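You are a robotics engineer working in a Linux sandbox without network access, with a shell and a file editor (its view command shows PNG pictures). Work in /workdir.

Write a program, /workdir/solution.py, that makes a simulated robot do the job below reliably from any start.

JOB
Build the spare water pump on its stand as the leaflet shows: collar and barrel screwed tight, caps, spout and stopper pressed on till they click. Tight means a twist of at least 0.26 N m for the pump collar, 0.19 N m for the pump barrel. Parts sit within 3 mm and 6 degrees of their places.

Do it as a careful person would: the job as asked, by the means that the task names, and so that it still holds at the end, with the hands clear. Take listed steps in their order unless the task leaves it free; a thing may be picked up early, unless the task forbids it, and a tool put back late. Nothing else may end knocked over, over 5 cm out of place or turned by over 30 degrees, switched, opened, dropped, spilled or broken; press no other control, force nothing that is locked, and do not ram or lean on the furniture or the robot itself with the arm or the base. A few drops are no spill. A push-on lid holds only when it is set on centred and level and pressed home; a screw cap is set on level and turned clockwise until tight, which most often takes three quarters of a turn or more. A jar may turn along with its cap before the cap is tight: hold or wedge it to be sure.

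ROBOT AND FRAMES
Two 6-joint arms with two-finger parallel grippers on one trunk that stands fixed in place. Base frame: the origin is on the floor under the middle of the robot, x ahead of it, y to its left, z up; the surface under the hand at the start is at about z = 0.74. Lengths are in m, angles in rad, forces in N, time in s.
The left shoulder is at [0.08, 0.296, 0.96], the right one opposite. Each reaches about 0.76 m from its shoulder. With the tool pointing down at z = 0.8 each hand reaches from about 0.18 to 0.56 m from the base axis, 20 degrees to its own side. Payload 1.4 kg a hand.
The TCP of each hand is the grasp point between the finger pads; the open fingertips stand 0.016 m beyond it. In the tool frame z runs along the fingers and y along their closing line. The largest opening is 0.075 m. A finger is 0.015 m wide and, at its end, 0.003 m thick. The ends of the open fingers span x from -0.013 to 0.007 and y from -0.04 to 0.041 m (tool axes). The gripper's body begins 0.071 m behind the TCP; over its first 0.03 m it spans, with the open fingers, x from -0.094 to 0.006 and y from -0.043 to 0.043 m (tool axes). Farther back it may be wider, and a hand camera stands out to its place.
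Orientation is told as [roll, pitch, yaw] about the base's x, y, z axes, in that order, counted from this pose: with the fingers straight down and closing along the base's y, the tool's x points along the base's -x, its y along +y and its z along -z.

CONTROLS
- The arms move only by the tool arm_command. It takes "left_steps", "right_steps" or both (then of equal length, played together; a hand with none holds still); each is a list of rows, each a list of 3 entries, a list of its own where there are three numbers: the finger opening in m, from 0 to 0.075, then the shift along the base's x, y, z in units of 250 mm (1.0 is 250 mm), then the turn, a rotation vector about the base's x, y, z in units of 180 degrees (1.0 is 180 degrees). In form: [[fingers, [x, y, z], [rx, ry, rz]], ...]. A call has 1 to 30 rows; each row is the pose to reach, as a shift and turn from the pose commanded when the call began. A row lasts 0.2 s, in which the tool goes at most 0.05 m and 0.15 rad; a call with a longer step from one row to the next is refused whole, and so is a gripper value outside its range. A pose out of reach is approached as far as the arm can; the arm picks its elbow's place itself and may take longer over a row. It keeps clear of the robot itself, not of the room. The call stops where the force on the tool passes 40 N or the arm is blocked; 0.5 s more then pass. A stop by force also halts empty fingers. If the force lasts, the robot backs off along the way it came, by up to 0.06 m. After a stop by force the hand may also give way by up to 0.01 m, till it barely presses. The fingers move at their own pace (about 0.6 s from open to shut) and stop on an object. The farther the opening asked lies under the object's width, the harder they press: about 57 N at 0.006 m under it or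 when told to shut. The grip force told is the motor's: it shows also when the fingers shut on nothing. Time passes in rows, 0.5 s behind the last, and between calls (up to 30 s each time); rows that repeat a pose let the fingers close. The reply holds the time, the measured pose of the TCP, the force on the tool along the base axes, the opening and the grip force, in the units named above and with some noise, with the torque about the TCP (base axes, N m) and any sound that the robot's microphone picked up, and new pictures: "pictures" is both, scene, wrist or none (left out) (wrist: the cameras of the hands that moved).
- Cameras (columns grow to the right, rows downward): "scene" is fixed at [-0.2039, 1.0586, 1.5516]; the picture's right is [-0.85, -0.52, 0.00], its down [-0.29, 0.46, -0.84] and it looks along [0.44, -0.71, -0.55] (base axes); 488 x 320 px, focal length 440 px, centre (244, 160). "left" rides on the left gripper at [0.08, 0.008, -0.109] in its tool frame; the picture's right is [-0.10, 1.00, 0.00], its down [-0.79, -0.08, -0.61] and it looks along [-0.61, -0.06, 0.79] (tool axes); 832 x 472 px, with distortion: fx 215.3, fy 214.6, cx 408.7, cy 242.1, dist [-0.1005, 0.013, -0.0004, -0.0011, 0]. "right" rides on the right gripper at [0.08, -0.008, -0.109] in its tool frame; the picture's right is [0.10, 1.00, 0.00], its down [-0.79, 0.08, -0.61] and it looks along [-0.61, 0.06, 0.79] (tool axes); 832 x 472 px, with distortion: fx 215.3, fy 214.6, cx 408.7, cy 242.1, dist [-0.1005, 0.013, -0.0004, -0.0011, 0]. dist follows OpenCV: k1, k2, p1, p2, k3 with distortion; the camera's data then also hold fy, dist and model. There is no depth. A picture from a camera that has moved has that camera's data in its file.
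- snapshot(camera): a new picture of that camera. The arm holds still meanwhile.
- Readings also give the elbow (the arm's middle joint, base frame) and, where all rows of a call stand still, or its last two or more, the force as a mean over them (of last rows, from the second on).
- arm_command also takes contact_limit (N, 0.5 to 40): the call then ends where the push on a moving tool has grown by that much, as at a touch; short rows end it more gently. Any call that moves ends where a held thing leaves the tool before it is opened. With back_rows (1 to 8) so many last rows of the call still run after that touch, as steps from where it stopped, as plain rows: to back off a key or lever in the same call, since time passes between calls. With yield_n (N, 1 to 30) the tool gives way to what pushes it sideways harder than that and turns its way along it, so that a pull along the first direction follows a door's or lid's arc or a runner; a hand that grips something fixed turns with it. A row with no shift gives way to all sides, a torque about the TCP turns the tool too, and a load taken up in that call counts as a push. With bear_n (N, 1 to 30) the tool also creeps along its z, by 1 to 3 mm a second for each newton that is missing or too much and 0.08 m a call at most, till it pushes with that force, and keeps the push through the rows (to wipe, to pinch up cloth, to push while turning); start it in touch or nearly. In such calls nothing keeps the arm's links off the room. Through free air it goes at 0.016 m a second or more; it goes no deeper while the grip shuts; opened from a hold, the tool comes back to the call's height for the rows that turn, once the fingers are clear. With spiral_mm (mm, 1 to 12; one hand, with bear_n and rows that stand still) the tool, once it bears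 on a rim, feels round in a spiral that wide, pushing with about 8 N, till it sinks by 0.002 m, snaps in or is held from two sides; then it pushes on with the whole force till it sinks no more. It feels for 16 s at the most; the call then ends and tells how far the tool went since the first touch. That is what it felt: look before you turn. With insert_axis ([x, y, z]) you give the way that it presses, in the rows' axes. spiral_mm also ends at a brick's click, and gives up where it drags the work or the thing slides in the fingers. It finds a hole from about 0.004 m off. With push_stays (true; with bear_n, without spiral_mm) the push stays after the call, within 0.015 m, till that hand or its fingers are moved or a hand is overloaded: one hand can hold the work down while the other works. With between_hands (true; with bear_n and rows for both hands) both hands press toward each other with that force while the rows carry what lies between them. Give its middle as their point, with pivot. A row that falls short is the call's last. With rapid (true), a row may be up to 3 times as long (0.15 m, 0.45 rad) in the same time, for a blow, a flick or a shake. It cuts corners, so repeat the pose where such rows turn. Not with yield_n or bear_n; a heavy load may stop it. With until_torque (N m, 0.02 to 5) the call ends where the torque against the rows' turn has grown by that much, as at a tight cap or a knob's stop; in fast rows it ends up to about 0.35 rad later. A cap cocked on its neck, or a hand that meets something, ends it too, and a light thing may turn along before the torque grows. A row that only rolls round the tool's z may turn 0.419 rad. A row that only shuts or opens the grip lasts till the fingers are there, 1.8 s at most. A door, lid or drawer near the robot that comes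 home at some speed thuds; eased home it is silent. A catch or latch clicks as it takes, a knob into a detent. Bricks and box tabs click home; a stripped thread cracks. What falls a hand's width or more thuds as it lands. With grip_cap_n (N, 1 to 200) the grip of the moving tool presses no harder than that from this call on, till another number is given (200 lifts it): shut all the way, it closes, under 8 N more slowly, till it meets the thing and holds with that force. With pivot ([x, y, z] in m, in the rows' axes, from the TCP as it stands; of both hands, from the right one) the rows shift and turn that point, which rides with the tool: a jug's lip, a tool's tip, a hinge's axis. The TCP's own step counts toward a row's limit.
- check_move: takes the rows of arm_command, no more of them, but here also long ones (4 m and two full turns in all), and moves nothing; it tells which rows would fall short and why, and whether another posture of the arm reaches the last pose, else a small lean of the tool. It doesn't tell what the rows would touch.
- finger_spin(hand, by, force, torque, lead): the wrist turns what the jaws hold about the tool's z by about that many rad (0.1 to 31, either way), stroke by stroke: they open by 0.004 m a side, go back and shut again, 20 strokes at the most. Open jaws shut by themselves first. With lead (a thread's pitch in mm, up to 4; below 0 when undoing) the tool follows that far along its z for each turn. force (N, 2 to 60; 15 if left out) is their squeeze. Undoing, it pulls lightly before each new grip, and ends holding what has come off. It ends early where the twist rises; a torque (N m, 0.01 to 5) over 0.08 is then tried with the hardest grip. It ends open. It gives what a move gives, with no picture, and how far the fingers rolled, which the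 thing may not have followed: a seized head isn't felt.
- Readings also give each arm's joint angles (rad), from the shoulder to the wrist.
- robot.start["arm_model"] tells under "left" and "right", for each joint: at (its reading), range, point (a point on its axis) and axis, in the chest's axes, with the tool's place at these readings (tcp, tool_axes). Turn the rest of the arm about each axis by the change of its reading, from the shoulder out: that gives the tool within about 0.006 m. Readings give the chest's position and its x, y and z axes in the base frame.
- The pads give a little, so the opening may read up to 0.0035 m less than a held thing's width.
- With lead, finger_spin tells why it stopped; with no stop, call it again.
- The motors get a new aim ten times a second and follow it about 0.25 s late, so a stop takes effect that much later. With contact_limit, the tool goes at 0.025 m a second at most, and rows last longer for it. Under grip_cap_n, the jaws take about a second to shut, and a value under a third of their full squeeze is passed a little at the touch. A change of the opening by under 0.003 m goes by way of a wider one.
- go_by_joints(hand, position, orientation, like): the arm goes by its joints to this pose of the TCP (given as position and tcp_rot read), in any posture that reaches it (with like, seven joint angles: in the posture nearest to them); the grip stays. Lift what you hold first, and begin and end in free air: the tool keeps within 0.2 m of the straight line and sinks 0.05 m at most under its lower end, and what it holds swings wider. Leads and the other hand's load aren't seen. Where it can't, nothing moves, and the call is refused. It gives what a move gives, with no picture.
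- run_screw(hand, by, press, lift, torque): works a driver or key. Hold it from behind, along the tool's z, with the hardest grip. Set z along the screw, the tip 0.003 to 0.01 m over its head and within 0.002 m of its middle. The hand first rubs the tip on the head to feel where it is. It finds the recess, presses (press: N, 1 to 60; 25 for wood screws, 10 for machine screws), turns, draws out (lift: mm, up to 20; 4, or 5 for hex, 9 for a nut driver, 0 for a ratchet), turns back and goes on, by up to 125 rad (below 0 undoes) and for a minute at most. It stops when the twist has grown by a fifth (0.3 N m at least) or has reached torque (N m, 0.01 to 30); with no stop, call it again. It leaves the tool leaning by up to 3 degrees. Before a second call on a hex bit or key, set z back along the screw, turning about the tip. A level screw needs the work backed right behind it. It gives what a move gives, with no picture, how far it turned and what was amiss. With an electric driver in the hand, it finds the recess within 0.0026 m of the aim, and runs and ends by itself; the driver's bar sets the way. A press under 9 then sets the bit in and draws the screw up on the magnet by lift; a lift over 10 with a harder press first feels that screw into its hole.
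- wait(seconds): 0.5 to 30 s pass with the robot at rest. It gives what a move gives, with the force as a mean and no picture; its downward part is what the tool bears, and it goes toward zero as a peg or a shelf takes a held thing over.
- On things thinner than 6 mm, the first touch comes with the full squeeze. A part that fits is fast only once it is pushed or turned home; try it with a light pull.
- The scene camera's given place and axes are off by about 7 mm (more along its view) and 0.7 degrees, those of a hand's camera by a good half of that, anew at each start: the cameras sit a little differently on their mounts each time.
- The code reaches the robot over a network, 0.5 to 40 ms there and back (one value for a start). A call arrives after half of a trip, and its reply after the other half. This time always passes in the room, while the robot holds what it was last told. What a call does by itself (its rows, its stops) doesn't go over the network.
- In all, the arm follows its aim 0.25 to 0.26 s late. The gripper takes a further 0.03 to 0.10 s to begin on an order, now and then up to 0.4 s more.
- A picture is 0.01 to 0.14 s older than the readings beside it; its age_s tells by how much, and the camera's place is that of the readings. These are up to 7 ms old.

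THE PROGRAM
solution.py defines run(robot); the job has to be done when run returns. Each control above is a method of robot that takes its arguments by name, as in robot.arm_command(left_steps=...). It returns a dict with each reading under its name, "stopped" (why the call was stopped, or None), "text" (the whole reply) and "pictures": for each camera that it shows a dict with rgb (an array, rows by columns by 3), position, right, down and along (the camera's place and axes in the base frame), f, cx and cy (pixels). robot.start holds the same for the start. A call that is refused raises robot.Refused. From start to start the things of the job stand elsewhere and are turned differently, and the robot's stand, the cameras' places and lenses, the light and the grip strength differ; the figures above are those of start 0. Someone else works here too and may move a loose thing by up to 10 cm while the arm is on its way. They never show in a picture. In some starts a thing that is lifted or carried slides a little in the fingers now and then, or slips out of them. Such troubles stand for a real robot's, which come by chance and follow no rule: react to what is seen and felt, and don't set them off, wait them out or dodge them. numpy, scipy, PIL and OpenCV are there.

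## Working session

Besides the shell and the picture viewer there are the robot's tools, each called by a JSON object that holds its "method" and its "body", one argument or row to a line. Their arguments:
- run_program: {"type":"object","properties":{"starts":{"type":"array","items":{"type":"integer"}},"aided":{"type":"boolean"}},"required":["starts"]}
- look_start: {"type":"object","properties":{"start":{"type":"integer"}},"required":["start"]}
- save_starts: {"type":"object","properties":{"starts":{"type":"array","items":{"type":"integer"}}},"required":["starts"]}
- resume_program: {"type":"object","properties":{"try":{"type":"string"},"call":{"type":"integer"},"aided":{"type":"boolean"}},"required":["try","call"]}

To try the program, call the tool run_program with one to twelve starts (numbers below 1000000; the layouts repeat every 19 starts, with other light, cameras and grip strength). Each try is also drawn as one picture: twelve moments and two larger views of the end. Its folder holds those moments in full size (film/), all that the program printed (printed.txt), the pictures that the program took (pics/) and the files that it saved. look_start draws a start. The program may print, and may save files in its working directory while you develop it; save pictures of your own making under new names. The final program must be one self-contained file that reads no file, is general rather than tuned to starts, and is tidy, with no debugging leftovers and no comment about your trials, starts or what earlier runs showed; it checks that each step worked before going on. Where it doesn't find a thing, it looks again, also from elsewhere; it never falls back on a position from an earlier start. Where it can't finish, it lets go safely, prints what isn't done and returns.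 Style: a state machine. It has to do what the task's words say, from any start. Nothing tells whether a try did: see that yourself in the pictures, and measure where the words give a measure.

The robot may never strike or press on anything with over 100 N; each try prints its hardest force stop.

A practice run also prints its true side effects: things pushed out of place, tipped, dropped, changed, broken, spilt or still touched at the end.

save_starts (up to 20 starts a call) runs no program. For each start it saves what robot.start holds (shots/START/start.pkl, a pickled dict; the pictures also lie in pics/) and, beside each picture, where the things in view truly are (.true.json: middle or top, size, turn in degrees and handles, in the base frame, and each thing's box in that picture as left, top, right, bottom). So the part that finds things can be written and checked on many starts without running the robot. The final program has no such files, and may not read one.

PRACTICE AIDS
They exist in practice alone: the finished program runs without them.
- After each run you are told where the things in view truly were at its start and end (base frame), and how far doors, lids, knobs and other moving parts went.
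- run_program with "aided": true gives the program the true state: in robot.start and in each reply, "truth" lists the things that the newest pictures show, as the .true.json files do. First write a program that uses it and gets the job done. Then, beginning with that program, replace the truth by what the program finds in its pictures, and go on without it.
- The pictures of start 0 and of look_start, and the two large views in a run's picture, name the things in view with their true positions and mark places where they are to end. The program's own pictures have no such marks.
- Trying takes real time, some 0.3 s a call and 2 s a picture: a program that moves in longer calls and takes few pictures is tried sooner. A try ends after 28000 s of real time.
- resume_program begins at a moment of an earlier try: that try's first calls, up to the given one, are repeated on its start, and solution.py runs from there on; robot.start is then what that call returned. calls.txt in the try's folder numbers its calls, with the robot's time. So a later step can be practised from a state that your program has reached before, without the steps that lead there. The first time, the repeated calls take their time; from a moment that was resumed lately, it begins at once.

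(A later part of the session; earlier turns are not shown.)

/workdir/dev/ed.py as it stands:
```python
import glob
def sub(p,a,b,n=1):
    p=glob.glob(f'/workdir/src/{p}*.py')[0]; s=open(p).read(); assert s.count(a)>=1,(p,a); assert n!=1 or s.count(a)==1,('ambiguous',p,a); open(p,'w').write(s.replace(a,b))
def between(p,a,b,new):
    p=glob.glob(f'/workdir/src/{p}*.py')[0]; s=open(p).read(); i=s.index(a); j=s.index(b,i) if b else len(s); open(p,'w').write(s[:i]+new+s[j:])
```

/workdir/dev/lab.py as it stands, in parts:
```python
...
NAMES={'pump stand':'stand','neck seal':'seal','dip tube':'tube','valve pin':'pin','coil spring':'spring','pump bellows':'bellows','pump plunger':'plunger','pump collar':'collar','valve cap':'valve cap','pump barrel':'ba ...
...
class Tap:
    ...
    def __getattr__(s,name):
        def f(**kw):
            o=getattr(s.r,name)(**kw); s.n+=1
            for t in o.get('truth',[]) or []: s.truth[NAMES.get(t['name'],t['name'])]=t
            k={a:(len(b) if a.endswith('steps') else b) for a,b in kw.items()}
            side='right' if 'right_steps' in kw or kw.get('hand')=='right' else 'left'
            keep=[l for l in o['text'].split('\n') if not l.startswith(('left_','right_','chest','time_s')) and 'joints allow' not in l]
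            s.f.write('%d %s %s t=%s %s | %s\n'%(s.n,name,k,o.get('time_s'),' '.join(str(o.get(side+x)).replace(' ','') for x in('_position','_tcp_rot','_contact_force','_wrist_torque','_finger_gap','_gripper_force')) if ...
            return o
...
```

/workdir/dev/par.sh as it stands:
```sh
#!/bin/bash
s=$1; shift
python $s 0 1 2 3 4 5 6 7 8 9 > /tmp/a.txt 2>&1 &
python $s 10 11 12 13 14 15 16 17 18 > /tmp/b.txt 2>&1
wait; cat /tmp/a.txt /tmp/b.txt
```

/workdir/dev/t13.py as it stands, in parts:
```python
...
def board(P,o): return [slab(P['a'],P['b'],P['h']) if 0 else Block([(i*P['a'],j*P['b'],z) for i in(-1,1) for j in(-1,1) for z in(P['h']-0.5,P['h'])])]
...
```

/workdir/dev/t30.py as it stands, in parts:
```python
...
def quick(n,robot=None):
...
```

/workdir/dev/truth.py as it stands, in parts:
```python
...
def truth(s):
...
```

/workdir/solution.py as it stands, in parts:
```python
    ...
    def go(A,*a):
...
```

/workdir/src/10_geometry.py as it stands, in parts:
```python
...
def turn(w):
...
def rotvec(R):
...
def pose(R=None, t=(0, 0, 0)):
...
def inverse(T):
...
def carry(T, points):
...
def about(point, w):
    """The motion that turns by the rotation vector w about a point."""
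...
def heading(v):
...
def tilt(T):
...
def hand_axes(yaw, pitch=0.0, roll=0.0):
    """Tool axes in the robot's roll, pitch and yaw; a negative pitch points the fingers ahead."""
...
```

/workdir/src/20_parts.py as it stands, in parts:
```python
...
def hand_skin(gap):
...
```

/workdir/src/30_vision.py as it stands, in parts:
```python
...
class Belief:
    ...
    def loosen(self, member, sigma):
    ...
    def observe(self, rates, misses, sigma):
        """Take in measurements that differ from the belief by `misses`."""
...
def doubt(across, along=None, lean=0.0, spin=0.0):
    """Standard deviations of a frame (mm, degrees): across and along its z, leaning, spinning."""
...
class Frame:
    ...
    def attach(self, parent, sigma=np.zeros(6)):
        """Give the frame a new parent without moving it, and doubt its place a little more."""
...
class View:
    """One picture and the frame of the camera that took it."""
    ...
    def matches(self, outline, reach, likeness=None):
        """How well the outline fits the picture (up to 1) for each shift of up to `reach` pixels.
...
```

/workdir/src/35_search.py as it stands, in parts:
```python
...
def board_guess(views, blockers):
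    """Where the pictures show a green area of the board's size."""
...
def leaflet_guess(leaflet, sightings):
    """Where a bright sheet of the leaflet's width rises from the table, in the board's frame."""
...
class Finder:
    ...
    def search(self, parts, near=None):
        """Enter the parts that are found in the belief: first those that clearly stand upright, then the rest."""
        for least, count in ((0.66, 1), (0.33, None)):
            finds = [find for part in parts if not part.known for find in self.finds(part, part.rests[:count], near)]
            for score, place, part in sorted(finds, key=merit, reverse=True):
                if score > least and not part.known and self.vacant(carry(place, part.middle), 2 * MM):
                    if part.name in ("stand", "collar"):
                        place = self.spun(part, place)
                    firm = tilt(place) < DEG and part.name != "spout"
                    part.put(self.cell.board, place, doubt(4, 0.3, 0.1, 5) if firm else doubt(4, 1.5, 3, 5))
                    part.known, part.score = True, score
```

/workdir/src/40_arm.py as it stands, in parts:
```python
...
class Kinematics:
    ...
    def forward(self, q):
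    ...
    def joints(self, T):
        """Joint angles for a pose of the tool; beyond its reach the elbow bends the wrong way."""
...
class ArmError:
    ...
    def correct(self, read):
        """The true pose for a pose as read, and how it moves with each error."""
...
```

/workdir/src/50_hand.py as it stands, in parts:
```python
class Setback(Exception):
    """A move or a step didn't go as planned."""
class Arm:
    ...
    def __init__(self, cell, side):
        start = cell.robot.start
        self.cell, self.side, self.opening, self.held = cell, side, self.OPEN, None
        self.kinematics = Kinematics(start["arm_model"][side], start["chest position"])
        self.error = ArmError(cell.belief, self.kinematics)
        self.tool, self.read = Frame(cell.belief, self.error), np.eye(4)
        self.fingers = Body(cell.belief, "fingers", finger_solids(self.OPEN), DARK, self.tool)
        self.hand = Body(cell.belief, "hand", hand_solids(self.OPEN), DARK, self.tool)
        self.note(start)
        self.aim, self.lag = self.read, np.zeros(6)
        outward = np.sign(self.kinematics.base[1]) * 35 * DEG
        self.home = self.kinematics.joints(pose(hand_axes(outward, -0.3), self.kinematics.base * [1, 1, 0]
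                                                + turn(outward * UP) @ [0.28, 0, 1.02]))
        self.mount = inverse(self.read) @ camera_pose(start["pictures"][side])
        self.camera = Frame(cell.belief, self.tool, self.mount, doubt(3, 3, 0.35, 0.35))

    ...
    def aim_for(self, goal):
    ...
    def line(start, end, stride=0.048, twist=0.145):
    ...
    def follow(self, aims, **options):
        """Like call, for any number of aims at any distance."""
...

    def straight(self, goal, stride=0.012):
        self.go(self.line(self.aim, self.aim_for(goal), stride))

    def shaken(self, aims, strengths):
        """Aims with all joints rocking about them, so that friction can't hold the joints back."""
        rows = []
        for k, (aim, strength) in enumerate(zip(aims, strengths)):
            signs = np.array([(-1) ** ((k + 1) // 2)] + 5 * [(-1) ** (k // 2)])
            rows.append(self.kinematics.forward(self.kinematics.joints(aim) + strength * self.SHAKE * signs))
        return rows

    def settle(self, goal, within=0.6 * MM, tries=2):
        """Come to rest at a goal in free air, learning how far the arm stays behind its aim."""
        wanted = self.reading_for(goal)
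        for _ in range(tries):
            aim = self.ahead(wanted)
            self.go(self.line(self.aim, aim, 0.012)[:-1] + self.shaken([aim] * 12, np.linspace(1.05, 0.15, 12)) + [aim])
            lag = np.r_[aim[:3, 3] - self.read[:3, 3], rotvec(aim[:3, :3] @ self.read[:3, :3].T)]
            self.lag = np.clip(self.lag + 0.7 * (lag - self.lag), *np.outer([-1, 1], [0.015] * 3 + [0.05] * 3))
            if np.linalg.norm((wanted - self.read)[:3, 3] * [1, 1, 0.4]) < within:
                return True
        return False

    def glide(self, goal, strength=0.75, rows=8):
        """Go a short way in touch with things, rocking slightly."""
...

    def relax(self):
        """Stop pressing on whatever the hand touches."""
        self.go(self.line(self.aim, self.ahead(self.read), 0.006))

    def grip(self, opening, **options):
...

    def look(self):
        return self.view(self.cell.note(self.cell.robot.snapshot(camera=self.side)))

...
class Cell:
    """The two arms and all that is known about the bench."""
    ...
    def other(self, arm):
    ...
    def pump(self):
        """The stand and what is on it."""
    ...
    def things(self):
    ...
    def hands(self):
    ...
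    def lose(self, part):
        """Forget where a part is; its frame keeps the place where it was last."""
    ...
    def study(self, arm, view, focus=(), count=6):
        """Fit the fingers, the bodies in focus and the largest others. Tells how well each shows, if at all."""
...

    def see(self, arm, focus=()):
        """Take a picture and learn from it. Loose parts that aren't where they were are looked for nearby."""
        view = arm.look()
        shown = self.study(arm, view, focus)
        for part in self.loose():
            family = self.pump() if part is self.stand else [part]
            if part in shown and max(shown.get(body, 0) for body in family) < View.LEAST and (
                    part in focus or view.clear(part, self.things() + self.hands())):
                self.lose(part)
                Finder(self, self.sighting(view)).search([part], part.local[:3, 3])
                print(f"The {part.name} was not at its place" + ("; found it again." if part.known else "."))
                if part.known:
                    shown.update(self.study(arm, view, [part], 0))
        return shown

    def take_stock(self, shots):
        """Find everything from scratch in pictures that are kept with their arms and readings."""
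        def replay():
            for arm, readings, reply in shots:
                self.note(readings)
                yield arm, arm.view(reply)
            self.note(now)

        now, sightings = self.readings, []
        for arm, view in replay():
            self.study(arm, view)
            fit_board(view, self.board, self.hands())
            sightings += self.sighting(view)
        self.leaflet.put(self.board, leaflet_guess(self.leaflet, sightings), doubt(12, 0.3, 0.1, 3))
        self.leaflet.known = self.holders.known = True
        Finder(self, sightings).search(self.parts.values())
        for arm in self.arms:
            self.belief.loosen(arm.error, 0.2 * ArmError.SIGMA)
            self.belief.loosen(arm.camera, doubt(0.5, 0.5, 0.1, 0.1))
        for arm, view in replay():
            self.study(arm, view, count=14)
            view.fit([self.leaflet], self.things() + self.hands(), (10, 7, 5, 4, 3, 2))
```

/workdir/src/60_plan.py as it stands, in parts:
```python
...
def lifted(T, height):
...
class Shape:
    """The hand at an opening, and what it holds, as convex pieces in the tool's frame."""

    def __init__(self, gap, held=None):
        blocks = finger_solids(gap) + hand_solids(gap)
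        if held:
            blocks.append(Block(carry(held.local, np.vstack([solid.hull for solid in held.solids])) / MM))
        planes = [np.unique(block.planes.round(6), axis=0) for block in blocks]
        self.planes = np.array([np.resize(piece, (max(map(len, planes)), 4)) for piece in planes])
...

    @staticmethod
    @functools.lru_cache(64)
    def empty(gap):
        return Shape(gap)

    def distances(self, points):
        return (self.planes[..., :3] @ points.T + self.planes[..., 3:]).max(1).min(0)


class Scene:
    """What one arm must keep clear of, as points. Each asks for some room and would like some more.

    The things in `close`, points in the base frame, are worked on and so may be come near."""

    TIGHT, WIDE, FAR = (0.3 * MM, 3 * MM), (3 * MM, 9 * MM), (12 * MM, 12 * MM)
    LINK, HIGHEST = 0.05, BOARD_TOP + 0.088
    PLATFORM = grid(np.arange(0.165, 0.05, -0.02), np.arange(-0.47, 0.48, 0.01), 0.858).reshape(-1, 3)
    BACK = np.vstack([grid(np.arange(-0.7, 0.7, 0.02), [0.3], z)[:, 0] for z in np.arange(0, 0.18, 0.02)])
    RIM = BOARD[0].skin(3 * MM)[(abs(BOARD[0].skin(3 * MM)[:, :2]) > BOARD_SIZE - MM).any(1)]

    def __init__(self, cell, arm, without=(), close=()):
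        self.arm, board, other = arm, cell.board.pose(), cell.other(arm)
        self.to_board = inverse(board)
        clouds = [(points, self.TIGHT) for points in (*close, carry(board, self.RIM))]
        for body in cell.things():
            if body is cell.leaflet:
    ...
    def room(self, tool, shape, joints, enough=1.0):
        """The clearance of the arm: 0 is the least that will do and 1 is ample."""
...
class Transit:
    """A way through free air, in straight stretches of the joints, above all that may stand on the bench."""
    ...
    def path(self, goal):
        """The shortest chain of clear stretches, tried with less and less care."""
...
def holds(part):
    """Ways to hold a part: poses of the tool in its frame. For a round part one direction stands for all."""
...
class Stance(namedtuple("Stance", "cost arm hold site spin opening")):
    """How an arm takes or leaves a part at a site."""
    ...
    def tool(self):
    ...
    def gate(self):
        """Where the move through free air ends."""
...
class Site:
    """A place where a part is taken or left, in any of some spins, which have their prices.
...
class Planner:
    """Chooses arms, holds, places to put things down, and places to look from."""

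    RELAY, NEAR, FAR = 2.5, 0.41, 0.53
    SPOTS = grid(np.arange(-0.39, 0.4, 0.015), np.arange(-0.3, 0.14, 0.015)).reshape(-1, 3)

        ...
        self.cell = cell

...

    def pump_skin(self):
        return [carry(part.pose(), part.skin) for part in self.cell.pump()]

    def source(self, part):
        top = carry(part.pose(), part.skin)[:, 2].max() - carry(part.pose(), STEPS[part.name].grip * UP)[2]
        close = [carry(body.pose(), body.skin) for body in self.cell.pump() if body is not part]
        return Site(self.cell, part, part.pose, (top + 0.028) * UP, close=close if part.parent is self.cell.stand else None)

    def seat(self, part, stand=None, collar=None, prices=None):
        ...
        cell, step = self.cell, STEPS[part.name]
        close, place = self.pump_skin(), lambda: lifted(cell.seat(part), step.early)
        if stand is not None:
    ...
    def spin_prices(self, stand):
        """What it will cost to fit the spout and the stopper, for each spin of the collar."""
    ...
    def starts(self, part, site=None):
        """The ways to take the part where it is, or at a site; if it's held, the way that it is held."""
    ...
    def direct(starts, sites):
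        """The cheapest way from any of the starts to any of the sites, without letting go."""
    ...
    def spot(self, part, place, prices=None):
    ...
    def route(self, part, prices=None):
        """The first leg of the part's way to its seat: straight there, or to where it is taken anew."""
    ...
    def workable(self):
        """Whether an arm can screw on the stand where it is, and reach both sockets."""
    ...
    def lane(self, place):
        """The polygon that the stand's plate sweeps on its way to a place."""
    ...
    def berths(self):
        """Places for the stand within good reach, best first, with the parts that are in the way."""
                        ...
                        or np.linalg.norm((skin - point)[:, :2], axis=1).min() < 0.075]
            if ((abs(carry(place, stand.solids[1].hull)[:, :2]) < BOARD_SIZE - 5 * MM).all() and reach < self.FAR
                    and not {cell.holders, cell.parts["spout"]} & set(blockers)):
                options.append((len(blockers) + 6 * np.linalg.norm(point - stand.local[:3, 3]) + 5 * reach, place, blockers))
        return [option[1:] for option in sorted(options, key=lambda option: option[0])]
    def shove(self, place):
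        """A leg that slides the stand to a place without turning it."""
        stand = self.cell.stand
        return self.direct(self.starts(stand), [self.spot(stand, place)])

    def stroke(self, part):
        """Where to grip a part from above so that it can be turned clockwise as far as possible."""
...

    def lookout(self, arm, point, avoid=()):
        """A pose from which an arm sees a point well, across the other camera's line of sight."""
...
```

```bash
cd /workdir; cat > src/70_job.py <<'E'


# ---------------------------------------------------------------- the job

class Job:
    """The state machine. Each state is a method that returns the next state, or None at the end.

    survey -> plan -> (arrange -> slide) -> pick -> deliver -> set_down or fit -> (screw) -> check -> plan ... finish
    A setback in any state leads through recover back to plan; too many of them lead to give_up."""

    # Arm, place, yaw and pitch of the views that together cover the bench.
    SURVEY = ((1, (0.32, -0.28, 0.95), 0, 0), (1, (0.40, -0.28, 0.96), 0, -0.5), (0, (0.38, 0.10, 0.97), -0.3, -0.5),
              (0, (0.40, 0.40, 0.96), 0.1, -0.5), (0, (0.32, 0.42, 0.95), 0, 0), (1, (0.38, -0.02, 0.97), 0.3, -0.5))
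    TIGHT, PATIENCE = 0.3, 14

    def __init__(self, robot):
        self.cell = Cell(robot)
        self.planner, self.todo, self.tries = Planner(self.cell), list(self.cell.parts.values()), Counter()
        self.errand = self.leg = self.prices = self.turner = None
        self.slid = self.resisted = False

    def run(self):
        state = self.survey
        while state:
            try:
                state = state()
            except (Setback, self.cell.robot.Refused) as trouble:
                print(f"Setback: {trouble}.")
                state = self.recover if self.patient() else self.give_up

    def patient(self):
        """Count an attempt at the present step; tells whether another is allowed."""
        self.tries[len(self.todo)] += 1
        return self.tries[len(self.todo)] <= self.PATIENCE

    # ---- states

    def survey(self):
        cell, start = self.cell, self.cell.robot.start
        cell.board.put(None, board_guess([arm.view(start) for arm in cell.arms], [cell.hands()] * 2), doubt(40, 1, 0.05, 5))
        cell.take_stock([(arm, cell.readings, start) for arm in cell.arms] + self.tour(0))
        return self.plan

    def search(self):
        """Look over the bench again, each time from other places."""
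        self.tries["search"] += 1
        for arm in self.cell.arms:
            self.park(arm)
        self.cell.take_stock(self.tour(self.tries["search"]))
        if not (self.todo[0].known and self.cell.stand.known):
            self.tries[len(self.todo)] += 3
            raise Setback(f"the {(self.todo[0] if self.cell.stand.known else self.cell.stand).name} wasn't found")
        return self.plan

    def plan(self):
        cell = self.cell
        if not self.todo:
            return self.finish
        part = self.todo[0]
        if any(arm.held for arm in cell.arms):
            return self.deliver
        if not (part.known and cell.stand.known) or not self.tries["search"] and len(cell.things()) < len(STEPS) + 2:
            return self.search
        if not self.patient():
            return self.give_up
        for arm in cell.arms:
            self.park(arm, None if part is cell.stand else part)
        if part is cell.stand:
            return self.arrange
        if part.parent is cell.stand and STEPS[part.name].joint == "screwed" and self.seated(part, 0.008):
            return self.screw
        prices = self.planner.spin_prices(cell.stand.pose()) if part.name == "collar" else None
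        self.errand = lambda: self.planner.route(part, prices)
        return self.pick

    def arrange(self):
        """Leave the stand where it is if the arms can work on it; otherwise clear a lane and slide it nearer."""
        planner = self.planner
        for place, blockers in [] if self.slid or planner.workable() else planner.berths()[:30]:
            self.leg = planner.shove(place)
            if self.leg.cost < np.inf and not blockers:
                return self.slide
            if self.leg.cost < np.inf:
                self.errand = functools.partial(planner.aside, blockers[0], planner.lane(place))
                if self.errand().cost < np.inf:
                    return self.pick
        self.todo.pop(0)
        return self.plan

    def slide(self):
        """Take most of the stand's weight, and slide it over the board."""
        arm, end = self.leg.start.arm, self.leg.end
        self.take(self.leg.start)
        arm.move(0.016 * UP)
        arm.go(arm.line(arm.aim, lifted(arm.aim_for(end.tool()), 0.016), 0.006))
        arm.straight(lifted(arm.pose(), end.tool()[2, 3] - arm.pose()[2, 3]))
        self.slid = True
        self.let_go(end, self.cell.board, doubt(3, 0.3, 0.1, 3))
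        self.cell.see(arm, [self.cell.stand])
        return self.plan

    def pick(self):
        start = self.errand().start
        if start is None:
            raise Setback("no way was found to move the next part")
        self.take(start)
        start.arm.move(start.site.way)
        self.cell.inspect(start.arm)
        return self.deliver

    def deliver(self):
        """Choose the way on for the part as it really sits in the fingers."""
        self.leg = self.errand()
        if self.leg.cost == np.inf:
            self.leg = self.planner.aside(self.holder().held)
        if self.leg.cost == np.inf:
            raise Setback(f"there is no place for the {self.holder().held.name}")
        return self.fit if self.leg.end.site.seat else self.set_down

    def set_down(self):
        end = self.leg.end
        arm, part = end.arm, end.site.part
        self.park(self.cell.other(arm))
        self.travel(arm, end.gate())
        self.cell.inspect(arm)
        arm.settle(lifted(end.tool(), 0.006), tries=1)
        arm.glide(lifted(end.tool(), -0.004))
        self.let_go(end, self.cell.board, doubt(1.5, 0.3, 0.1, 3))
        self.cell.see(arm, [part])
        return self.plan

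    def fit(self):
        """Line the part up over its seat with both cameras, lower it, and press it if it's one that clicks."""
        cell, end = self.cell, self.leg.end
        arm, part, step = end.arm, end.site.part, STEPS[end.site.part.name]
        mouth, clicks = step.mouth - step.seat - step.early, cell.clicks
        self.park(cell.other(arm))
        self.travel(arm, end.gate())
        cell.inspect(arm, self.hosts(part))
        self.watch(cell.other(arm), carry(end.target(), mouth * UP), end)
        for _ in range(3):
            self.line_up(end, mouth + 0.003)
            if self.lower(end, clicks) and (step.joint != "pressed" or self.press(end, clicks)):
                break
            arm.relax()
            arm.glide(lifted(end.tool(), mouth + 0.008))
            cell.inspect(arm, self.hosts(part))
        else:
            raise Setback(f"the {part.name} doesn't go in")
        drop = step.early if step.joint == "laid" else 0
        self.let_go(end, cell.stand, doubt(1.5, 2.5, 1.5, 2), drop)
        self.turner, self.resisted = None, False
        return self.check

    def screw(self):
        """One clockwise stroke. The part is tight when it resists, and after a fresh grip resists harder at once."""
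        cell, part = self.cell, self.todo[0]
        self.tries[part] += 1
        if self.tries[part] > 40:
            return self.give_up
        _, stance, sweep = self.planner.stroke(part)
        arm = stance.arm
        if arm is self.turner:
            back = heading((stance.tool() @ inverse(arm.pose()))[:, 0])
            arm.move(self.planner.rise(part))
            arm.go(self.circle(arm, lifted(stance.tool(), self.planner.rise(part)[2]),
                               np.linspace(-((back + 0.8) % (2 * np.pi) - 0.8), 0, 26)))
            cell.see(arm, [part])
        else:
            self.come_over(stance)
        self.turner = None
        self.close_on(stance)
        before, pace = arm.pose(), 3 * DEG if self.resisted else 6 * DEG
        stop = arm.follow(self.circle(arm, lifted(before, -0.01), -np.arange(0, min(sweep, 29.5 * pace), pace)),
                          until_torque=self.TIGHT + 0.15 * self.resisted)
        turned = (1 - heading((arm.pose() @ inverse(before))[:, 0])) % (2 * np.pi) - 1
        part.local = lifted(part.local, -PITCH * turned / (2 * np.pi)) @ pose(turn(-turned * UP))
        cell.belief.loosen(part, doubt(0.3, 0.7, 0.3, 3))
        arm.relax()
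        arm.grip(stance.opening)
        resisted, self.resisted, self.turner = self.resisted, "torque" in (stop or ""), arm
        if stop and not self.resisted:
            raise Setback(f"the {arm.side} arm was stopped: {stop}")
        if resisted and self.resisted and turned < 20 * DEG:
            arm.move(0.035 * UP)
            self.turner = None
            return functools.partial(self.check, tight=True)
        return self.screw

    def check(self, tight=False):
        """See that the part sits where it belongs; if not, it is planned for again."""
        cell, part = self.cell, self.todo[0]
        step, shown = STEPS[part.name], []
        for arm in cell.arms:
            if np.linalg.norm(arm.camera.place() - part.place()) < 0.42:
                shown.append(cell.see(arm, self.hosts(part) + [part]).get(part))
        scores = [score for score in shown if score is not None]
        if scores and max(scores) < View.LEAST:
            cell.lose(part)
            raise Setback(f"the {part.name} isn't on the pump")
        if step.joint == "screwed" and not tight:
            return self.screw if self.seated(part, 0.009) else self.plan
        if not self.seated(part, 0.0025):
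            raise Setback(f"the {part.name} doesn't sit right")
        seat = inverse(cell.stand.pose()) @ cell.seat(part)
        part.put(cell.stand, pose(turn(heading(part.local[:, 0]) * UP), (seat + part.local)[:3, 3] / 2),
                 doubt(0.3, 0.4, 0.3, 1))
        print(f"The {part.name} is in place.")
        self.todo.pop(0)
        return self.plan

    def recover(self):
        """Stop pressing and back away upward."""
        self.turner = None
        for arm in self.cell.arms:
            if arm.held is self.cell.stand:
                self.cell.lose(arm.held)
            if np.abs(arm.joints() - arm.home).max() > 0.15:
                arm.relax()
                if not arm.held:
                    arm.grip(arm.gap + 0.012)
                arm.move(0.035 * UP)
        return self.plan

    def give_up(self):
        """Put down what is held, clear the hands, and tell what is left to do."""
        steps = [functools.partial(self.park, arm) for arm in self.cell.arms]
        for step in [self.put_away, self.put_away] + steps:
            try:
                step()
            except (Setback, self.cell.robot.Refused) as trouble:
                print(f"Setback: {trouble}.")
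        print("Not done: " + (", ".join(part.name for part in self.todo) or "clearing the hands") + ".")

    def finish(self):
        for arm in self.cell.arms:
            self.park(arm)
        print("The pump is built.")

    # ---- moves that the states share

    def holder(self):
        return next((arm for arm in self.cell.arms if arm.held), None)

    def hosts(self, part):
        """The parts by which the seat is found in a picture."""
        return list(dict.fromkeys([self.cell.stand, self.cell.parts[STEPS[part.name].host]]))

    def seated(self, part, over):
        """Whether a part is believed to be centred and level on its seat, and not more than so much over it."""
        offset = inverse(self.cell.seat(part)) @ part.pose()
        return np.hypot(*offset[:2, 3]) < 2.5 * MM and -2.5 * MM < offset[2, 3] < over and tilt(offset) < 5 * DEG

    def travel(self, arm, goal):
        Transit(self.cell, arm).go(goal)

    def park(self, arm, unless_near=None):
        if np.abs(arm.joints() - arm.home).max() > 0.15:
            self.travel(arm, arm.error.correct(arm.kinematics.forward(arm.home))[0])

    def tour(self, round_):
        """Pictures of the whole bench; later rounds are taken from a little aside."""
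        shots, aside = [], min(round_, 1) * 0.035 * turn(2.4 * round_ * UP)[:, 0]
        for index, place, yaw, pitch in self.SURVEY:
            arm = self.cell.arms[index]
            arm.opening = Arm.OPEN
            self.travel(arm, pose(hand_axes(yaw, pitch), place + aside * [0.5, 1.5, 0]))
            shots.append((arm, self.cell.readings, self.cell.robot.snapshot(camera=arm.side)))
        return shots

    def come_over(self, stance):
        """Bring the hand over a part and see exactly where it is."""
        cell, arm, part = self.cell, stance.arm, stance.site.part
        self.park(cell.other(arm))
        arm.opening, expected = stance.opening, part.local
        self.travel(arm, stance.gate())
        for _ in range(2):
            before = inverse(arm.pose()) @ stance.tool()
            cell.see(arm, [part])
            if not part.known or np.linalg.norm((part.local - expected)[:3, 3]) > 0.012:
                raise Setback(f"the {part.name} has moved")
            change = np.linalg.norm((inverse(arm.pose()) @ stance.tool() - before)[:3, 3])
            arm.settle(stance.gate(), tries=1)
            if change < 0.003:
                break

    def close_on(self, stance):
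        arm, step = stance.arm, STEPS[stance.site.part.name]
        arm.settle(stance.tool(), 1.2 * MM)
        arm.grip(0, grip_cap_n=30 if step.joint == "laid" else 50)
        if not -4.5 * MM < arm.gap - step.width < 2 * MM:
            raise Setback(f"the fingers didn't close on the {step.name}")

    def take(self, stance):
        self.come_over(stance)
        self.close_on(stance)
        stance.arm.hold(stance.site.part, carry(stance.spin @ stance.hold, PAD * UP))

    def let_go(self, stance, parent, sigma, drop=0):
        """Leave the held part standing at the stance's site, and draw the hand back."""
        arm, part = stance.arm, stance.arm.held
        arm.relax()
        now, target = (inverse(parent.pose()) @ T for T in (part.pose(), stance.target()))
        part.put(parent, pose(turn(heading(now[:, 0]) * UP), (*now[:2, 3], target[2, 3] - drop)), sigma)
        arm.held = None
        arm.grip(stance.opening)
        arm.move(min(stance.site.way[2], 0.045) * UP)

    def put_away(self):
        if self.holder():
            self.leg = self.planner.aside(self.holder().held)
            if self.leg.end:
                self.set_down()

    def watch(self, arm, point, stance):
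        """Send an arm to look at a point from where it isn't in the way of the other's work."""
        skin = hand_skin(round(stance.opening, 2))
        lookout = self.planner.lookout(arm, point, [carry(lifted(stance.tool(), height), skin) for height in (0, 0.04)])
        if lookout is not None:
            arm.opening = Arm.OPEN
            self.travel(arm, lookout)

    def line_up(self, stance, height):
        """Bring the held part to rest over its seat, until new pictures show no offset."""
        cell, arm, part = self.cell, stance.arm, stance.arm.held
        for attempt in range(4):
            for eye in (cell.other(arm), arm)[:1 + bool(attempt)]:
                cell.see(eye, self.hosts(part) + [part])
            if not cell.stand.known:
                raise Setback("the stand has moved")
            offset = (inverse(stance.target()) @ part.pose())[:3, 3] - height * UP
            if np.hypot(*offset[:2]) > 0.25 * MM or abs(offset[2]) > 2 * MM:
                arm.settle(lifted(stance.tool(), height), 0.3 * MM, 3 if attempt else 2)
            if attempt and np.hypot(*offset[:2]) < 1.2 * MM:
                return

    def lower(self, stance, clicks):
        """Let the part down in short stages; where it stands on an edge, rock it about. Tells if it got down."""
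        arm, part = stance.arm, stance.arm.held
        enough, rocked = 3.5 * MM if STEPS[part.name].joint == "pressed" else 1.2 * MM, 0

        def height():
            return (inverse(stance.target()) @ part.pose())[2, 3]

        while height() > enough and self.cell.clicks == clicks:
            before = height()
            if rocked:
                arm.rock(lifted(stance.tool(), before - 0.005), rocked * 1.2 * MM)
            else:
                arm.glide(lifted(stance.tool(), max(before - 0.009, -0.004)))
            rocked = 0 if height() < before - 1.5 * MM else rocked + 1
            if rocked > 3:
                return height() < enough + MM
        return True

    def press(self, stance, clicks):
        """Push harder and harder until the part clicks."""
        arm = stance.arm
        force = arm.force[2]
        for depth in np.arange(0.008, 0.05, 0.005):
            if self.cell.clicks > clicks or arm.force[2] - force > 28:
                break
            arm.glide(lifted(stance.tool(), -depth), 0.4, 5)
        return self.cell.clicks > clicks

    def circle(self, arm, tool, angles):
        """Aims that turn a pose of the tool about the pump's axis."""
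        stand = self.cell.stand.pose()
        return [arm.aim_for(about(stand[:3, 3], angle * stand[:3, 2]) @ tool) for angle in angles]


def run(robot):
    Job(robot).run()
E
cd dev; python - <<'E'
from ed import *
between('60','    def stroke(self, part):','    def lookout','''    @staticmethod
    def rise(part):
        """How far the open hand must rise before it turns back around a screwed part."""
        return 0.0 * UP if part.round else 0.034 * UP

    def stroke(self, part):
        """Where to grip a part from above so that it can be turned clockwise as far as possible."""
        def level():
            return self.cell.stand.pose() @ pose(turn(heading(part.local[:, 0]) * UP), part.local[:3, 3])

        site, turning = (Site(self.cell, part, level, way, close=self.pump_skin(part)) for way in (0.034 * UP, self.rise(part)))
        options = []
        for arm, hold, spin in itertools.product(self.cell.arms, holds(part), SPINS if part.round else SPINS[:1]):
            rating, opening = site.rating(arm, level() @ spin @ hold.tool) if hold.tool[2, 2] < -0.999 else (np.inf, 0)
            steps = 0
            while steps < 12 and rating < np.inf > turning.rating(arm, level() @ spin @ SPINS[-steps - 1] @ hold.tool)[0]:
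                steps += 1
            if steps > 2:
                options.append(Stroke(rating - steps - 3 * (arm is self.cell.nearest(part)),
                                      Stance(0, arm, hold.tool, site, spin, opening), steps * 15 * DEG))
        if not options:
            raise Setback(f"no arm can turn the {part.name}")
        return min(options, key=cost)

''')
sub('60',"rating - steps - 3 * (arm is self.cell.nearest(part))","rating - steps + 20 * np.linalg.norm(arm.pose()[:3, 3] - part.place())")
sub('60','''    def pump_skin(self):
        return [carry(part.pose(), part.skin) for part in self.cell.pump()]
''','''    def pump_skin(self, without):
        return [carry(part.pose(), part.skin) for part in self.cell.pump() if part is not without]
''')
sub('60','''        close = [carry(body.pose(), body.skin) for body in self.cell.pump() if body is not part]
        return Site(self.cell, part, part.pose, (top + 0.028) * UP, close=close if part.parent is self.cell.stand else None)
''','''        if part.parent is self.cell.stand:
            top = max(top, STEPS[part.name].mouth - part.local[2, 3] - 0.01)
        return Site(self.cell, part, part.pose, (top + 0.028) * UP,
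                    close=self.pump_skin(part) if part.parent is self.cell.stand else None)
''')
sub('60',"self.pump_skin(), lambda","self.pump_skin(part), lambda")
sub('60','''            if ((abs(carry(place, stand.solids[1].hull)[:, :2]) < BOARD_SIZE - 5 * MM).all() and reach < self.FAR
''','''            if ((abs(carry(place, stand.solids[1].hull)[:, :2]) < BOARD_SIZE - 5 * MM).all()
''')
sub('60',"len(blockers) + 6 * np.linalg.norm(point - stand.local[:3, 3]) + 5 * reach","len(blockers) + 5 * np.linalg.norm(point - stand.local[:3, 3]) + 6 * reach")
sub('60',"RELAY, NEAR, FAR = 2.5, 0.41, 0.53","RELAY, NEAR = 2.5, 0.405")
sub('60',"return self.direct(self.starts(stand), [self.spot(stand, place)])","return self.direct(self.starts(stand), [self.spot(stand, place)])")
between('50','    def straight(self','    def shaken','''    def straight(self, goal, stride=0.012):
        self.go(self.line(self.aim, self.aim_for(goal), stride))

    def move(self, way):
        """Shift the hand; where it can't rise straight, the whole arm leans back."""
        aim = pose(t=way) @ self.aim
        if self.kinematics.room(self.kinematics.joints(aim)) < 0:
            aim = self.kinematics.forward(self.kinematics.joints(self.aim) - [0, way[2] / 0.42, 0, 0, 0, 0])
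        if way.any():
            aims = self.line(self.aim, aim, 0.005)
            self.go(self.shaken(aims, [0.5] * len(aims)) + aims[-1:])

''')
sub('50','''            self.go(self.line(self.aim, aim, 0.012)[:-1] + self.shaken([aim] * 12, np.linspace(1.05, 0.15, 12)) + [aim])
''','''            aims = self.line(self.aim, aim, 0.006)[:-1]
            self.go(self.shaken(aims + [aim] * 12, [0.7] * len(aims) + list(np.linspace(1.05, 0.15, 12))) + [aim])
''')
sub('50','''    def relax(self):''','''    def rock(self, goal, radius):
        """Press lightly toward a goal while circling around it."""
        aim = self.aim_for(goal)
        aims = [pose(t=radius * turn(k * 15 * DEG * UP)[:, 0]) @ aim for k in range(24)] + [aim] * 4
        self.go(self.shaken(aims, [0.9] * len(aims)) + [aim])

    def relax(self):''')
sub('50','''    def look(self):''','''    def hold(self, part, point):
        """Note that the fingers have closed on a point of a part."""
        part.attach(self.tool)
        self.held, self.pinch = part, point
        self.centre(doubt(1 + abs(carry(part.local, point)[1]) / MM, 0.7, 2, 2))

    def centre(self, sigma):
        """The held part may have shifted by about sigma, but its axis is midway between the pads."""
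        part, belief = self.held, self.cell.belief
        belief.loosen(part, sigma)
        points, across = self.pinch - np.outer([0, 0.02], UP), part.local[1, :3]
        rates = np.zeros((2, len(belief.spread)))
        rates[:, part.slot] = np.hstack([[across] * 2, np.cross(points, across)])
        belief.observe(rates, -carry(part.local, points)[:, 1], np.array([0.3, 0.6]) * MM)

    def look(self):''')
sub('50',"self.opening, self.held = cell, side, self.OPEN, None","self.opening, self.held, self.pinch = cell, side, self.OPEN, None, None")
sub('50','''    def take_stock(self, shots):''','''    def inspect(self, arm, focus=()):
        """See how a part sits in the fingers: it may have slid in them, or swung about the pads."""
        part, view = arm.held, arm.look()
        self.study(arm, view, count=0)
        swings = [about(carry(part.local, arm.pinch), [0, angle * DEG, 0]) @ part.local for angle in range(-24, 25, 4)]
        scores = []
        for part.local in swings:
            outline = view.outline(part, self.hands())
            scores.append(view.matches(outline, 10).max() if len(outline) > 10 else 0)
        part.local = swings[np.argmax(scores) if max(scores) > scores[6] + 0.1 else 6]
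        arm.centre(doubt(1.5, 2.5, 2, 2))
        return self.see(arm, [*focus, part], view)

    def take_stock(self, shots):''')
sub('50','''    def see(self, arm, focus=()):''','''    def see(self, arm, focus=(), view=None):''')
sub('50','''        view = arm.look()
        shown''','''        view = view or arm.look()
        shown''')
sub('50','''        self.leaflet.put(self.board, leaflet_guess(self.leaflet, sightings), doubt(12, 0.3, 0.1, 3))
''','''        if not self.leaflet.known:
            self.leaflet.put(self.board, leaflet_guess(self.leaflet, sightings), doubt(12, 0.3, 0.1, 3))
''')
sub('35',"part.known, part.score = True, score","part.known = True")
sub('70',"self.park(arm, None if part is cell.stand else part)","self.park(arm)")
sub('70',"def park(self, arm, unless_near=None):","def park(self, arm):")
E
cat > dry.py <<'E'
from t30 import *
class Sim:
    class Refused(Exception): pass
    def __init__(s,start): s.start=start; s.n=0; s.rows=0; s.pics=0; s.turned=Counter()
    def arm_command(s,**kw):
        side='left' if 'left_steps' in kw else 'right'; rows=kw[side+'_steps']; cell=s.job.cell; arm=cell.arms[side=='right']; s.n+=1; s.rows+=len(rows)
        assert 1<=len(rows)<=30
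        prev=arm.aim; text=''; stopped=None
        for f,t,r in rows:
            T=pose(turn(np.array(r)*np.pi)@arm.aim[:3,:3],arm.aim[:3,3]+np.array(t)*0.25)
            assert np.linalg.norm((T-prev)[:3,3])<0.05 and np.linalg.norm(rotvec(T[:3,:3]@prev[:3,:3].T))<0.15
            if arm.kinematics.room(arm.kinematics.joints(T))<-0.03: text='out of reach'; print('   OOR',arm.kinematics.joints(T)); T=prev; break
            if 'until_torque' in kw:
                p=s.job.todo[0]
                if s.turned[p]>4*np.pi: stopped='torque'; T=prev; break
                s.turned[p]+=np.linalg.norm(rotvec(T[:3,:3]@prev[:3,:3].T))
            prev=T
        if arm.held:
            p=arm.held; st=STEPS[p.name]
            if p is not cell.stand:
                true=arm.error.correct(T)[0]@arm.tool.local@p.local; D=inverse(cell.seat(p))@true
                if np.hypot(*D[:2,3])<0.005 and D[2,3]<st.early:
                    T=lifted(T,st.early-D[2,3]); text+='snap' if st.joint=='pressed' else ''
        R=T[:3,:3]@np.diag([-1.,1,-1]); rpy=[np.arctan2(R[2,1],R[2,2]),-np.arcsin(R[2,0]),np.arctan2(R[1,0],R[0,0])]
        gap=f if f>0 else STEPS[s.target.name].width-0.001
        return {**cell.readings,side+'_position':T[:3,3],side+'_tcp_rot':rpy,side+'_finger_gap':gap,'text':text,'stopped':stopped}
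def dry(n):
    cell=quick(n,Sim); R=cell.robot
    for a in cell.arms:
        T=a.read; Q=T[:3,:3]@np.diag([-1.,1,-1]); cell.readings[a.side+'_position']=T[:3,3]; cell.readings[a.side+'_tcp_rot']=[np.arctan2(Q[2,1],Q[2,2]),-np.arcsin(Q[2,0]),np.arctan2(Q[1,0],Q[0,0])]
    cell.belief.spread*=0; cell.belief.spread+=np.eye(len(cell.belief.spread))*1e-12
    job=Job.__new__(Job); Cell_=Cell; globals_=Job.__init__.__globals__; globals_['Cell']=lambda r:cell; job.__init__(R); globals_['Cell']=Cell_; R.job=job
    def see(arm,focus=(),view=None): R.pics+=1; return {b:0.8 for b in focus}
    cell.see=cell.inspect=see; job.survey=job.plan; log=[]
    co=job.close_on
    def close_on(st): R.target=st.site.part; co(st)
    job.close_on=close_on
    def wrapd(name,f):
        g=getattr(job,name)
        def h(*a,**k): f(*a,**k); return g(*a,**k)
        setattr(job,name,h)
    wrapd('take',lambda st:log.append('%s:%s%d/%d(%.1f)'%(st.site.part.name[:5],st.arm.side[0].upper(),pitch(st.hold),(st.opening-STEPS[st.site.part.name].width)*1000+.5,st.cost)))
    wrapd('set_down',lambda:log.append('v'))
    wrapd('fit',lambda:log.append('>%.1f'%job.leg.end.cost))
    wrapd('slide',lambda:log.append('SLIDE%.0f'%(1000*np.linalg.norm(job.leg.end.target()[:3,3]-cell.stand.place()))))
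    lo=job.planner.lookout
    def lookout(arm,p,av):
        T=lo(arm,p,av); log.append('NOLOOK' if T is None else 'o%d'%(100*np.linalg.norm(carry(T,arm.mount[:3,3])-p))); return T
    job.planner.lookout=lookout
    globals_['print']=lambda *a: None if 'in place' in str(a[0]) else log.append(' '.join(map(str,a)))
    t=time.time(); job.run(); del globals_['print']
    print(n,' '.join(log),'| strokes',[job.tries[cell.parts[k]] for k in('collar','barrel')],'calls',R.n,'rows',R.rows,'pics',R.pics,'t %.0f'%(time.time()-t),flush=True)
if __name__=='__main__':
    for n in map(int,sys.argv[1:]): dry(n)
E
python dry.py 0
```

```text
0 seal:L0/18(0.1) >0.0 o28 colla:L0/18(0.1) >0.9 o28 tube:L12/18(0.2) >0.6 o34 pin:L0/18(0.1) >0.0 o28 valve:L12/18(0.2) >0.0 o28 sprin:L12/18(0.2) >0.0 o28 bello:L12/18(0.2) >0.0 o28 plung:L12/18(0.1) >0.0 o28 barre:L12/18(0.1) >0.1 o27 push :L12/18(0.4) >0.0 o28 spout:L24/18(0.5) >0.1 o27 stopp:L12/18(1.7) >0.2 o27 The pump is built. | strokes [6, 6] calls 281 rows 3362 pics 110 t 61
```

```bash
cd /workdir; cat > dev/trace.py <<'E'
from lab import *
import traceback,resource
G=Job.__init__.__globals__
def pitch(h): return round(float(np.degrees(np.arcsin(np.clip(-h[2,0],-1,1)))))
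def mm(v): return '('+','.join('%.1f'%(x*1000) for x in v)+')'
class Tap2:
    def __init__(s,robot): s.r=robot; s.start=robot.start; s.Refused=robot.Refused; s.n=0; s.f=open('tap.txt','w'); s.truth={}; s.log=[]; s.pic=0; s.k=open('replies.pkl','wb')
    def __getattr__(s,name):
        def f(**kw):
            o=getattr(s.r,name)(**kw); s.n+=1
            for t in o.get('truth',[]) or []: s.truth[NAMES.get(t['name'],t['name'])]=t
            pickle.dump((name,kw,{k:(v if k!='pictures' else {c:{a:(cv2.imencode('.png',b)[1] if a=='rgb' else b) for a,b in p.items()} for c,p in (v or {}).items()}) for k,v in o.items()}),s.k); s.k.flush()
            k=' '.join('%s=%s'%(a[:5],len(b) if a.endswith('steps') else b) for a,b in kw.items())
            side='right' if 'right_steps' in kw or kw.get('hand')=='right' else 'left'
            keep=[l for l in o['text'].split('\n') if l and not l.startswith(('left_','right_','chest','time_s')) and 'joints allow' not in l and 'taken' not in l]
            s.f.write('%d %s %s | %s\n'%(s.n,k,' '.join(str(o.get(side+x)).replace(' ','') for x in('_position','_contact_force','_wrist_torque','_finger_gap')) if side+'_position' in o else '',' / '.join(keep)[:300])); s.f.flush()
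            return o
        return f
    def mark(s,*a): s.f.write('## '+' '.join(map(str,a))+'\n'); s.f.flush()
def traced(robot,quiet=True):
    tap=Tap2(robot); job=Job(tap); cell=job.cell; brief=[]
    def wrapd(obj,name,f,after=None):
        g=getattr(obj,name)
        def h(*a,**k):
            if f: f(*a,**k)
            r=g(*a,**k)
            if after: after(r,*a,**k)
            return r
        setattr(obj,name,h)
    for st in 'survey search arrange slide pick set_down fit screw check recover give_up finish'.split():
        wrapd(job,st,lambda st=st,**k: tap.mark('STATE',st,job.todo[0].name if job.todo else ''))
    def took(st): s='%s:%s%d'%(st.site.part.name[:5],st.arm.side[0].upper(),pitch(st.hold)); brief.append(s); tap.mark('take',s,'open %.0f cost %.1f'%(1000*(st.opening-STEPS[st.site.part.name].width),st.cost))
    wrapd(job,'take',took)
    def rel(p):
        if p.name=='stand' or not cell.stand.known: return ''
        D=inverse(cell.seat(p))@p.pose(); s=''
        if np.hypot(*D[:2,3])<0.03: s=' seat%s t%.1f'%(mm(cell.seat(p)[:3,:3]@D[:3,3]),tilt(D)/DEG)
        if p.parent in [a.tool for a in cell.arms]: s+=' inhand%s p%.1f'%(mm(carry(p.local,STEPS[p.name].grip*UP)),np.degrees(np.arcsin(-p.local[0,2])))
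        return s
    def seen(r,arm,focus=(),view=None):
        tap.mark('see',arm.side[0],' '.join('%s %.2f'%(b.name[:5],x) for b,x in r.items()),rel(focus[-1]) if focus else '')
    wrapd(cell,'see',None,seen)
    for a in cell.arms:
        for nm in('glide','rock'): wrapd(a,nm,None,lambda r,*x,a=a,nm=nm,**k: tap.mark(nm,rel(a.held)) if a.held else None)
        wrapd(a,'settle',None,lambda r,g,*x,a=a,**k: tap.mark('settle',r,mm((a.pose()-g)[:3,3]),'lag',mm(a.lag[:3])))
    wrapd(job,'line_up',lambda *a: brief.append('u'))
    for a in cell.arms: wrapd(a,'rock',lambda *x: brief.append('r'))
    wrapd(job,'screw',lambda: brief.append('s')); wrapd(job,'slide',lambda: brief.append('SLIDE')); wrapd(job,'search',lambda: brief.append('SEARCH'))
    def pr(*a):
        s=' '.join(map(str,a)); tap.mark('PRINT',s)
        if 'in place' not in s: brief.append('<%d %s>'%(tap.n,s[:110]))
    G['print']=pr
    try: job.run()
    except Exception: brief.append(traceback.format_exc()[-600:])
    del G['print']
    out=''
    for b in brief: out+=b if len(b)==1 else ' '+b+(' ' if b[0]!='<' else '')
    print(out.replace('  ',' '),'calls',tap.n,'cpu %.0f mem %d'%(time.process_time(),resource.getrusage(0).ru_maxrss/1000))
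E
cat > dev/dev_solution.py <<'E'
import sys; sys.path.insert(0,'/workdir/dev')
from trace_ import traced
def run(robot): traced(robot)
E
mv dev/trace.py dev/trace_.py; cp dev/dev_solution.py solution.py
cat > dev/build.sh <<'E'
#!/bin/bash
cd /workdir; cat src/*.py > solution.py; python -c "import ast;ast.parse(open('solution.py').read())"; wc -l solution.py
E
chmod +x dev/build.sh; cd dev; (./par.sh dry.py > /tmp/dry.txt 2>&1 &)
```

```text
(no output)
```

{"method": "run_program", "body": {
  "starts": [0],
  "aided": true
}}

```text
start 0: the program ran to its end; ended at 517 s after 191 calls; force stops 1, the hardest at 40 N; side effects: pump body is still touched; picture: runs/028_start0/film.png
truly, at the start (base frame, m): pump stand middle [0.428, 0.158, 0.794], turned -179.0 degrees; neck seal middle [0.293, 0.393, 0.754], turned 64.0 degrees; dip tube middle [0.223, 0.268, 0.791], turned 111.0 degrees; valve pin middle [0.248, 0.33, 0.758], turned 155.0 degrees; coil spring middle [0.269, 0.205, 0.766], turned -142.0 degrees; pump bellows middle [0.275, 0.085, 0.769], turned -76.0 degrees; pump plunger middle [0.336, 0.032, 0.769], turned 179.0 degrees; pump collar middle [0.475, 0.396, 0.766], turned -108.0 degrees; valve cap middle [0.292, 0.143, 0.76], turned 155.0 degrees; pump barrel middle [0.403, -0.029, 0.774], turned -94.0 degrees; push cap middle [0.324, -0.077, 0.758], turned -34.0 degrees; pump spout middle [0.308, -0.141, 0.784], turned -90.0 degrees; vent stopper middle [0.217, 0.069, 0.761], turned 55.0 degrees; pump board middle [0.342, 0.099, 0.759], turned -90.0 degrees; pump leaflet middle [0.665, 0.138, 0.873], turned -90.0 degrees
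truly, at the end (base frame, m): pump stand middle [0.309, 0.449, 0.903], turned 167.0 degrees; neck seal middle [0.301, 0.451, 0.944], turned -9.0 degrees; dip tube middle [0.224, 0.266, 0.791], turned 111.0 degrees; valve pin middle [0.249, 0.328, 0.758], turned 155.0 degrees; coil spring middle [0.27, 0.203, 0.766], turned -142.0 degrees; pump bellows middle [0.276, 0.083, 0.769], turned -77.0 degrees; pump plunger middle [0.337, 0.03, 0.769], turned 179.0 degrees; pump collar middle [0.299, 0.453, 0.95], turned -134.0 degrees; valve cap middle [0.293, 0.141, 0.76], turned 155.0 degrees; pump barrel middle [0.404, -0.031, 0.774], turned -94.0 degrees; push cap middle [0.325, -0.079, 0.758], turned -34.0 degrees; pump spout middle [0.308, -0.143, 0.784], turned -90.0 degrees; white lead middle [0.444, -0.49, 0.743]; white plug middle [0.535, -0.454, 0.747], turned -90.0 degrees; white plug middle [0.535, -0.526, 0.747], turned -90.0 degrees; red plug middle [0.54, -0.644, 0.747], turned -90.0 degrees
 seal:L0 u colla:L0 usssssss <126 Setback: the left arm was stopped: stopped in row 28 (left hand): the held thing left the tool; the commanded >s <137 Setback: the fingers didn't close on the collar.>s <147 Setback: the fingers didn't close on the collar.>s <157 Setback: the fingers didn't close on the collar.>s <167 Setback: the fingers didn't close on the collar.>s <177 Setback: the fingers didn't close on the collar.>s <187 Setback: the fingers didn't close on the collar.> <191 Not done: collar, tube, pin, valve cap, spring, bellows, plunger, barrel, push cap, spout, stopper.> calls 191 cpu 39 mem 202
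```

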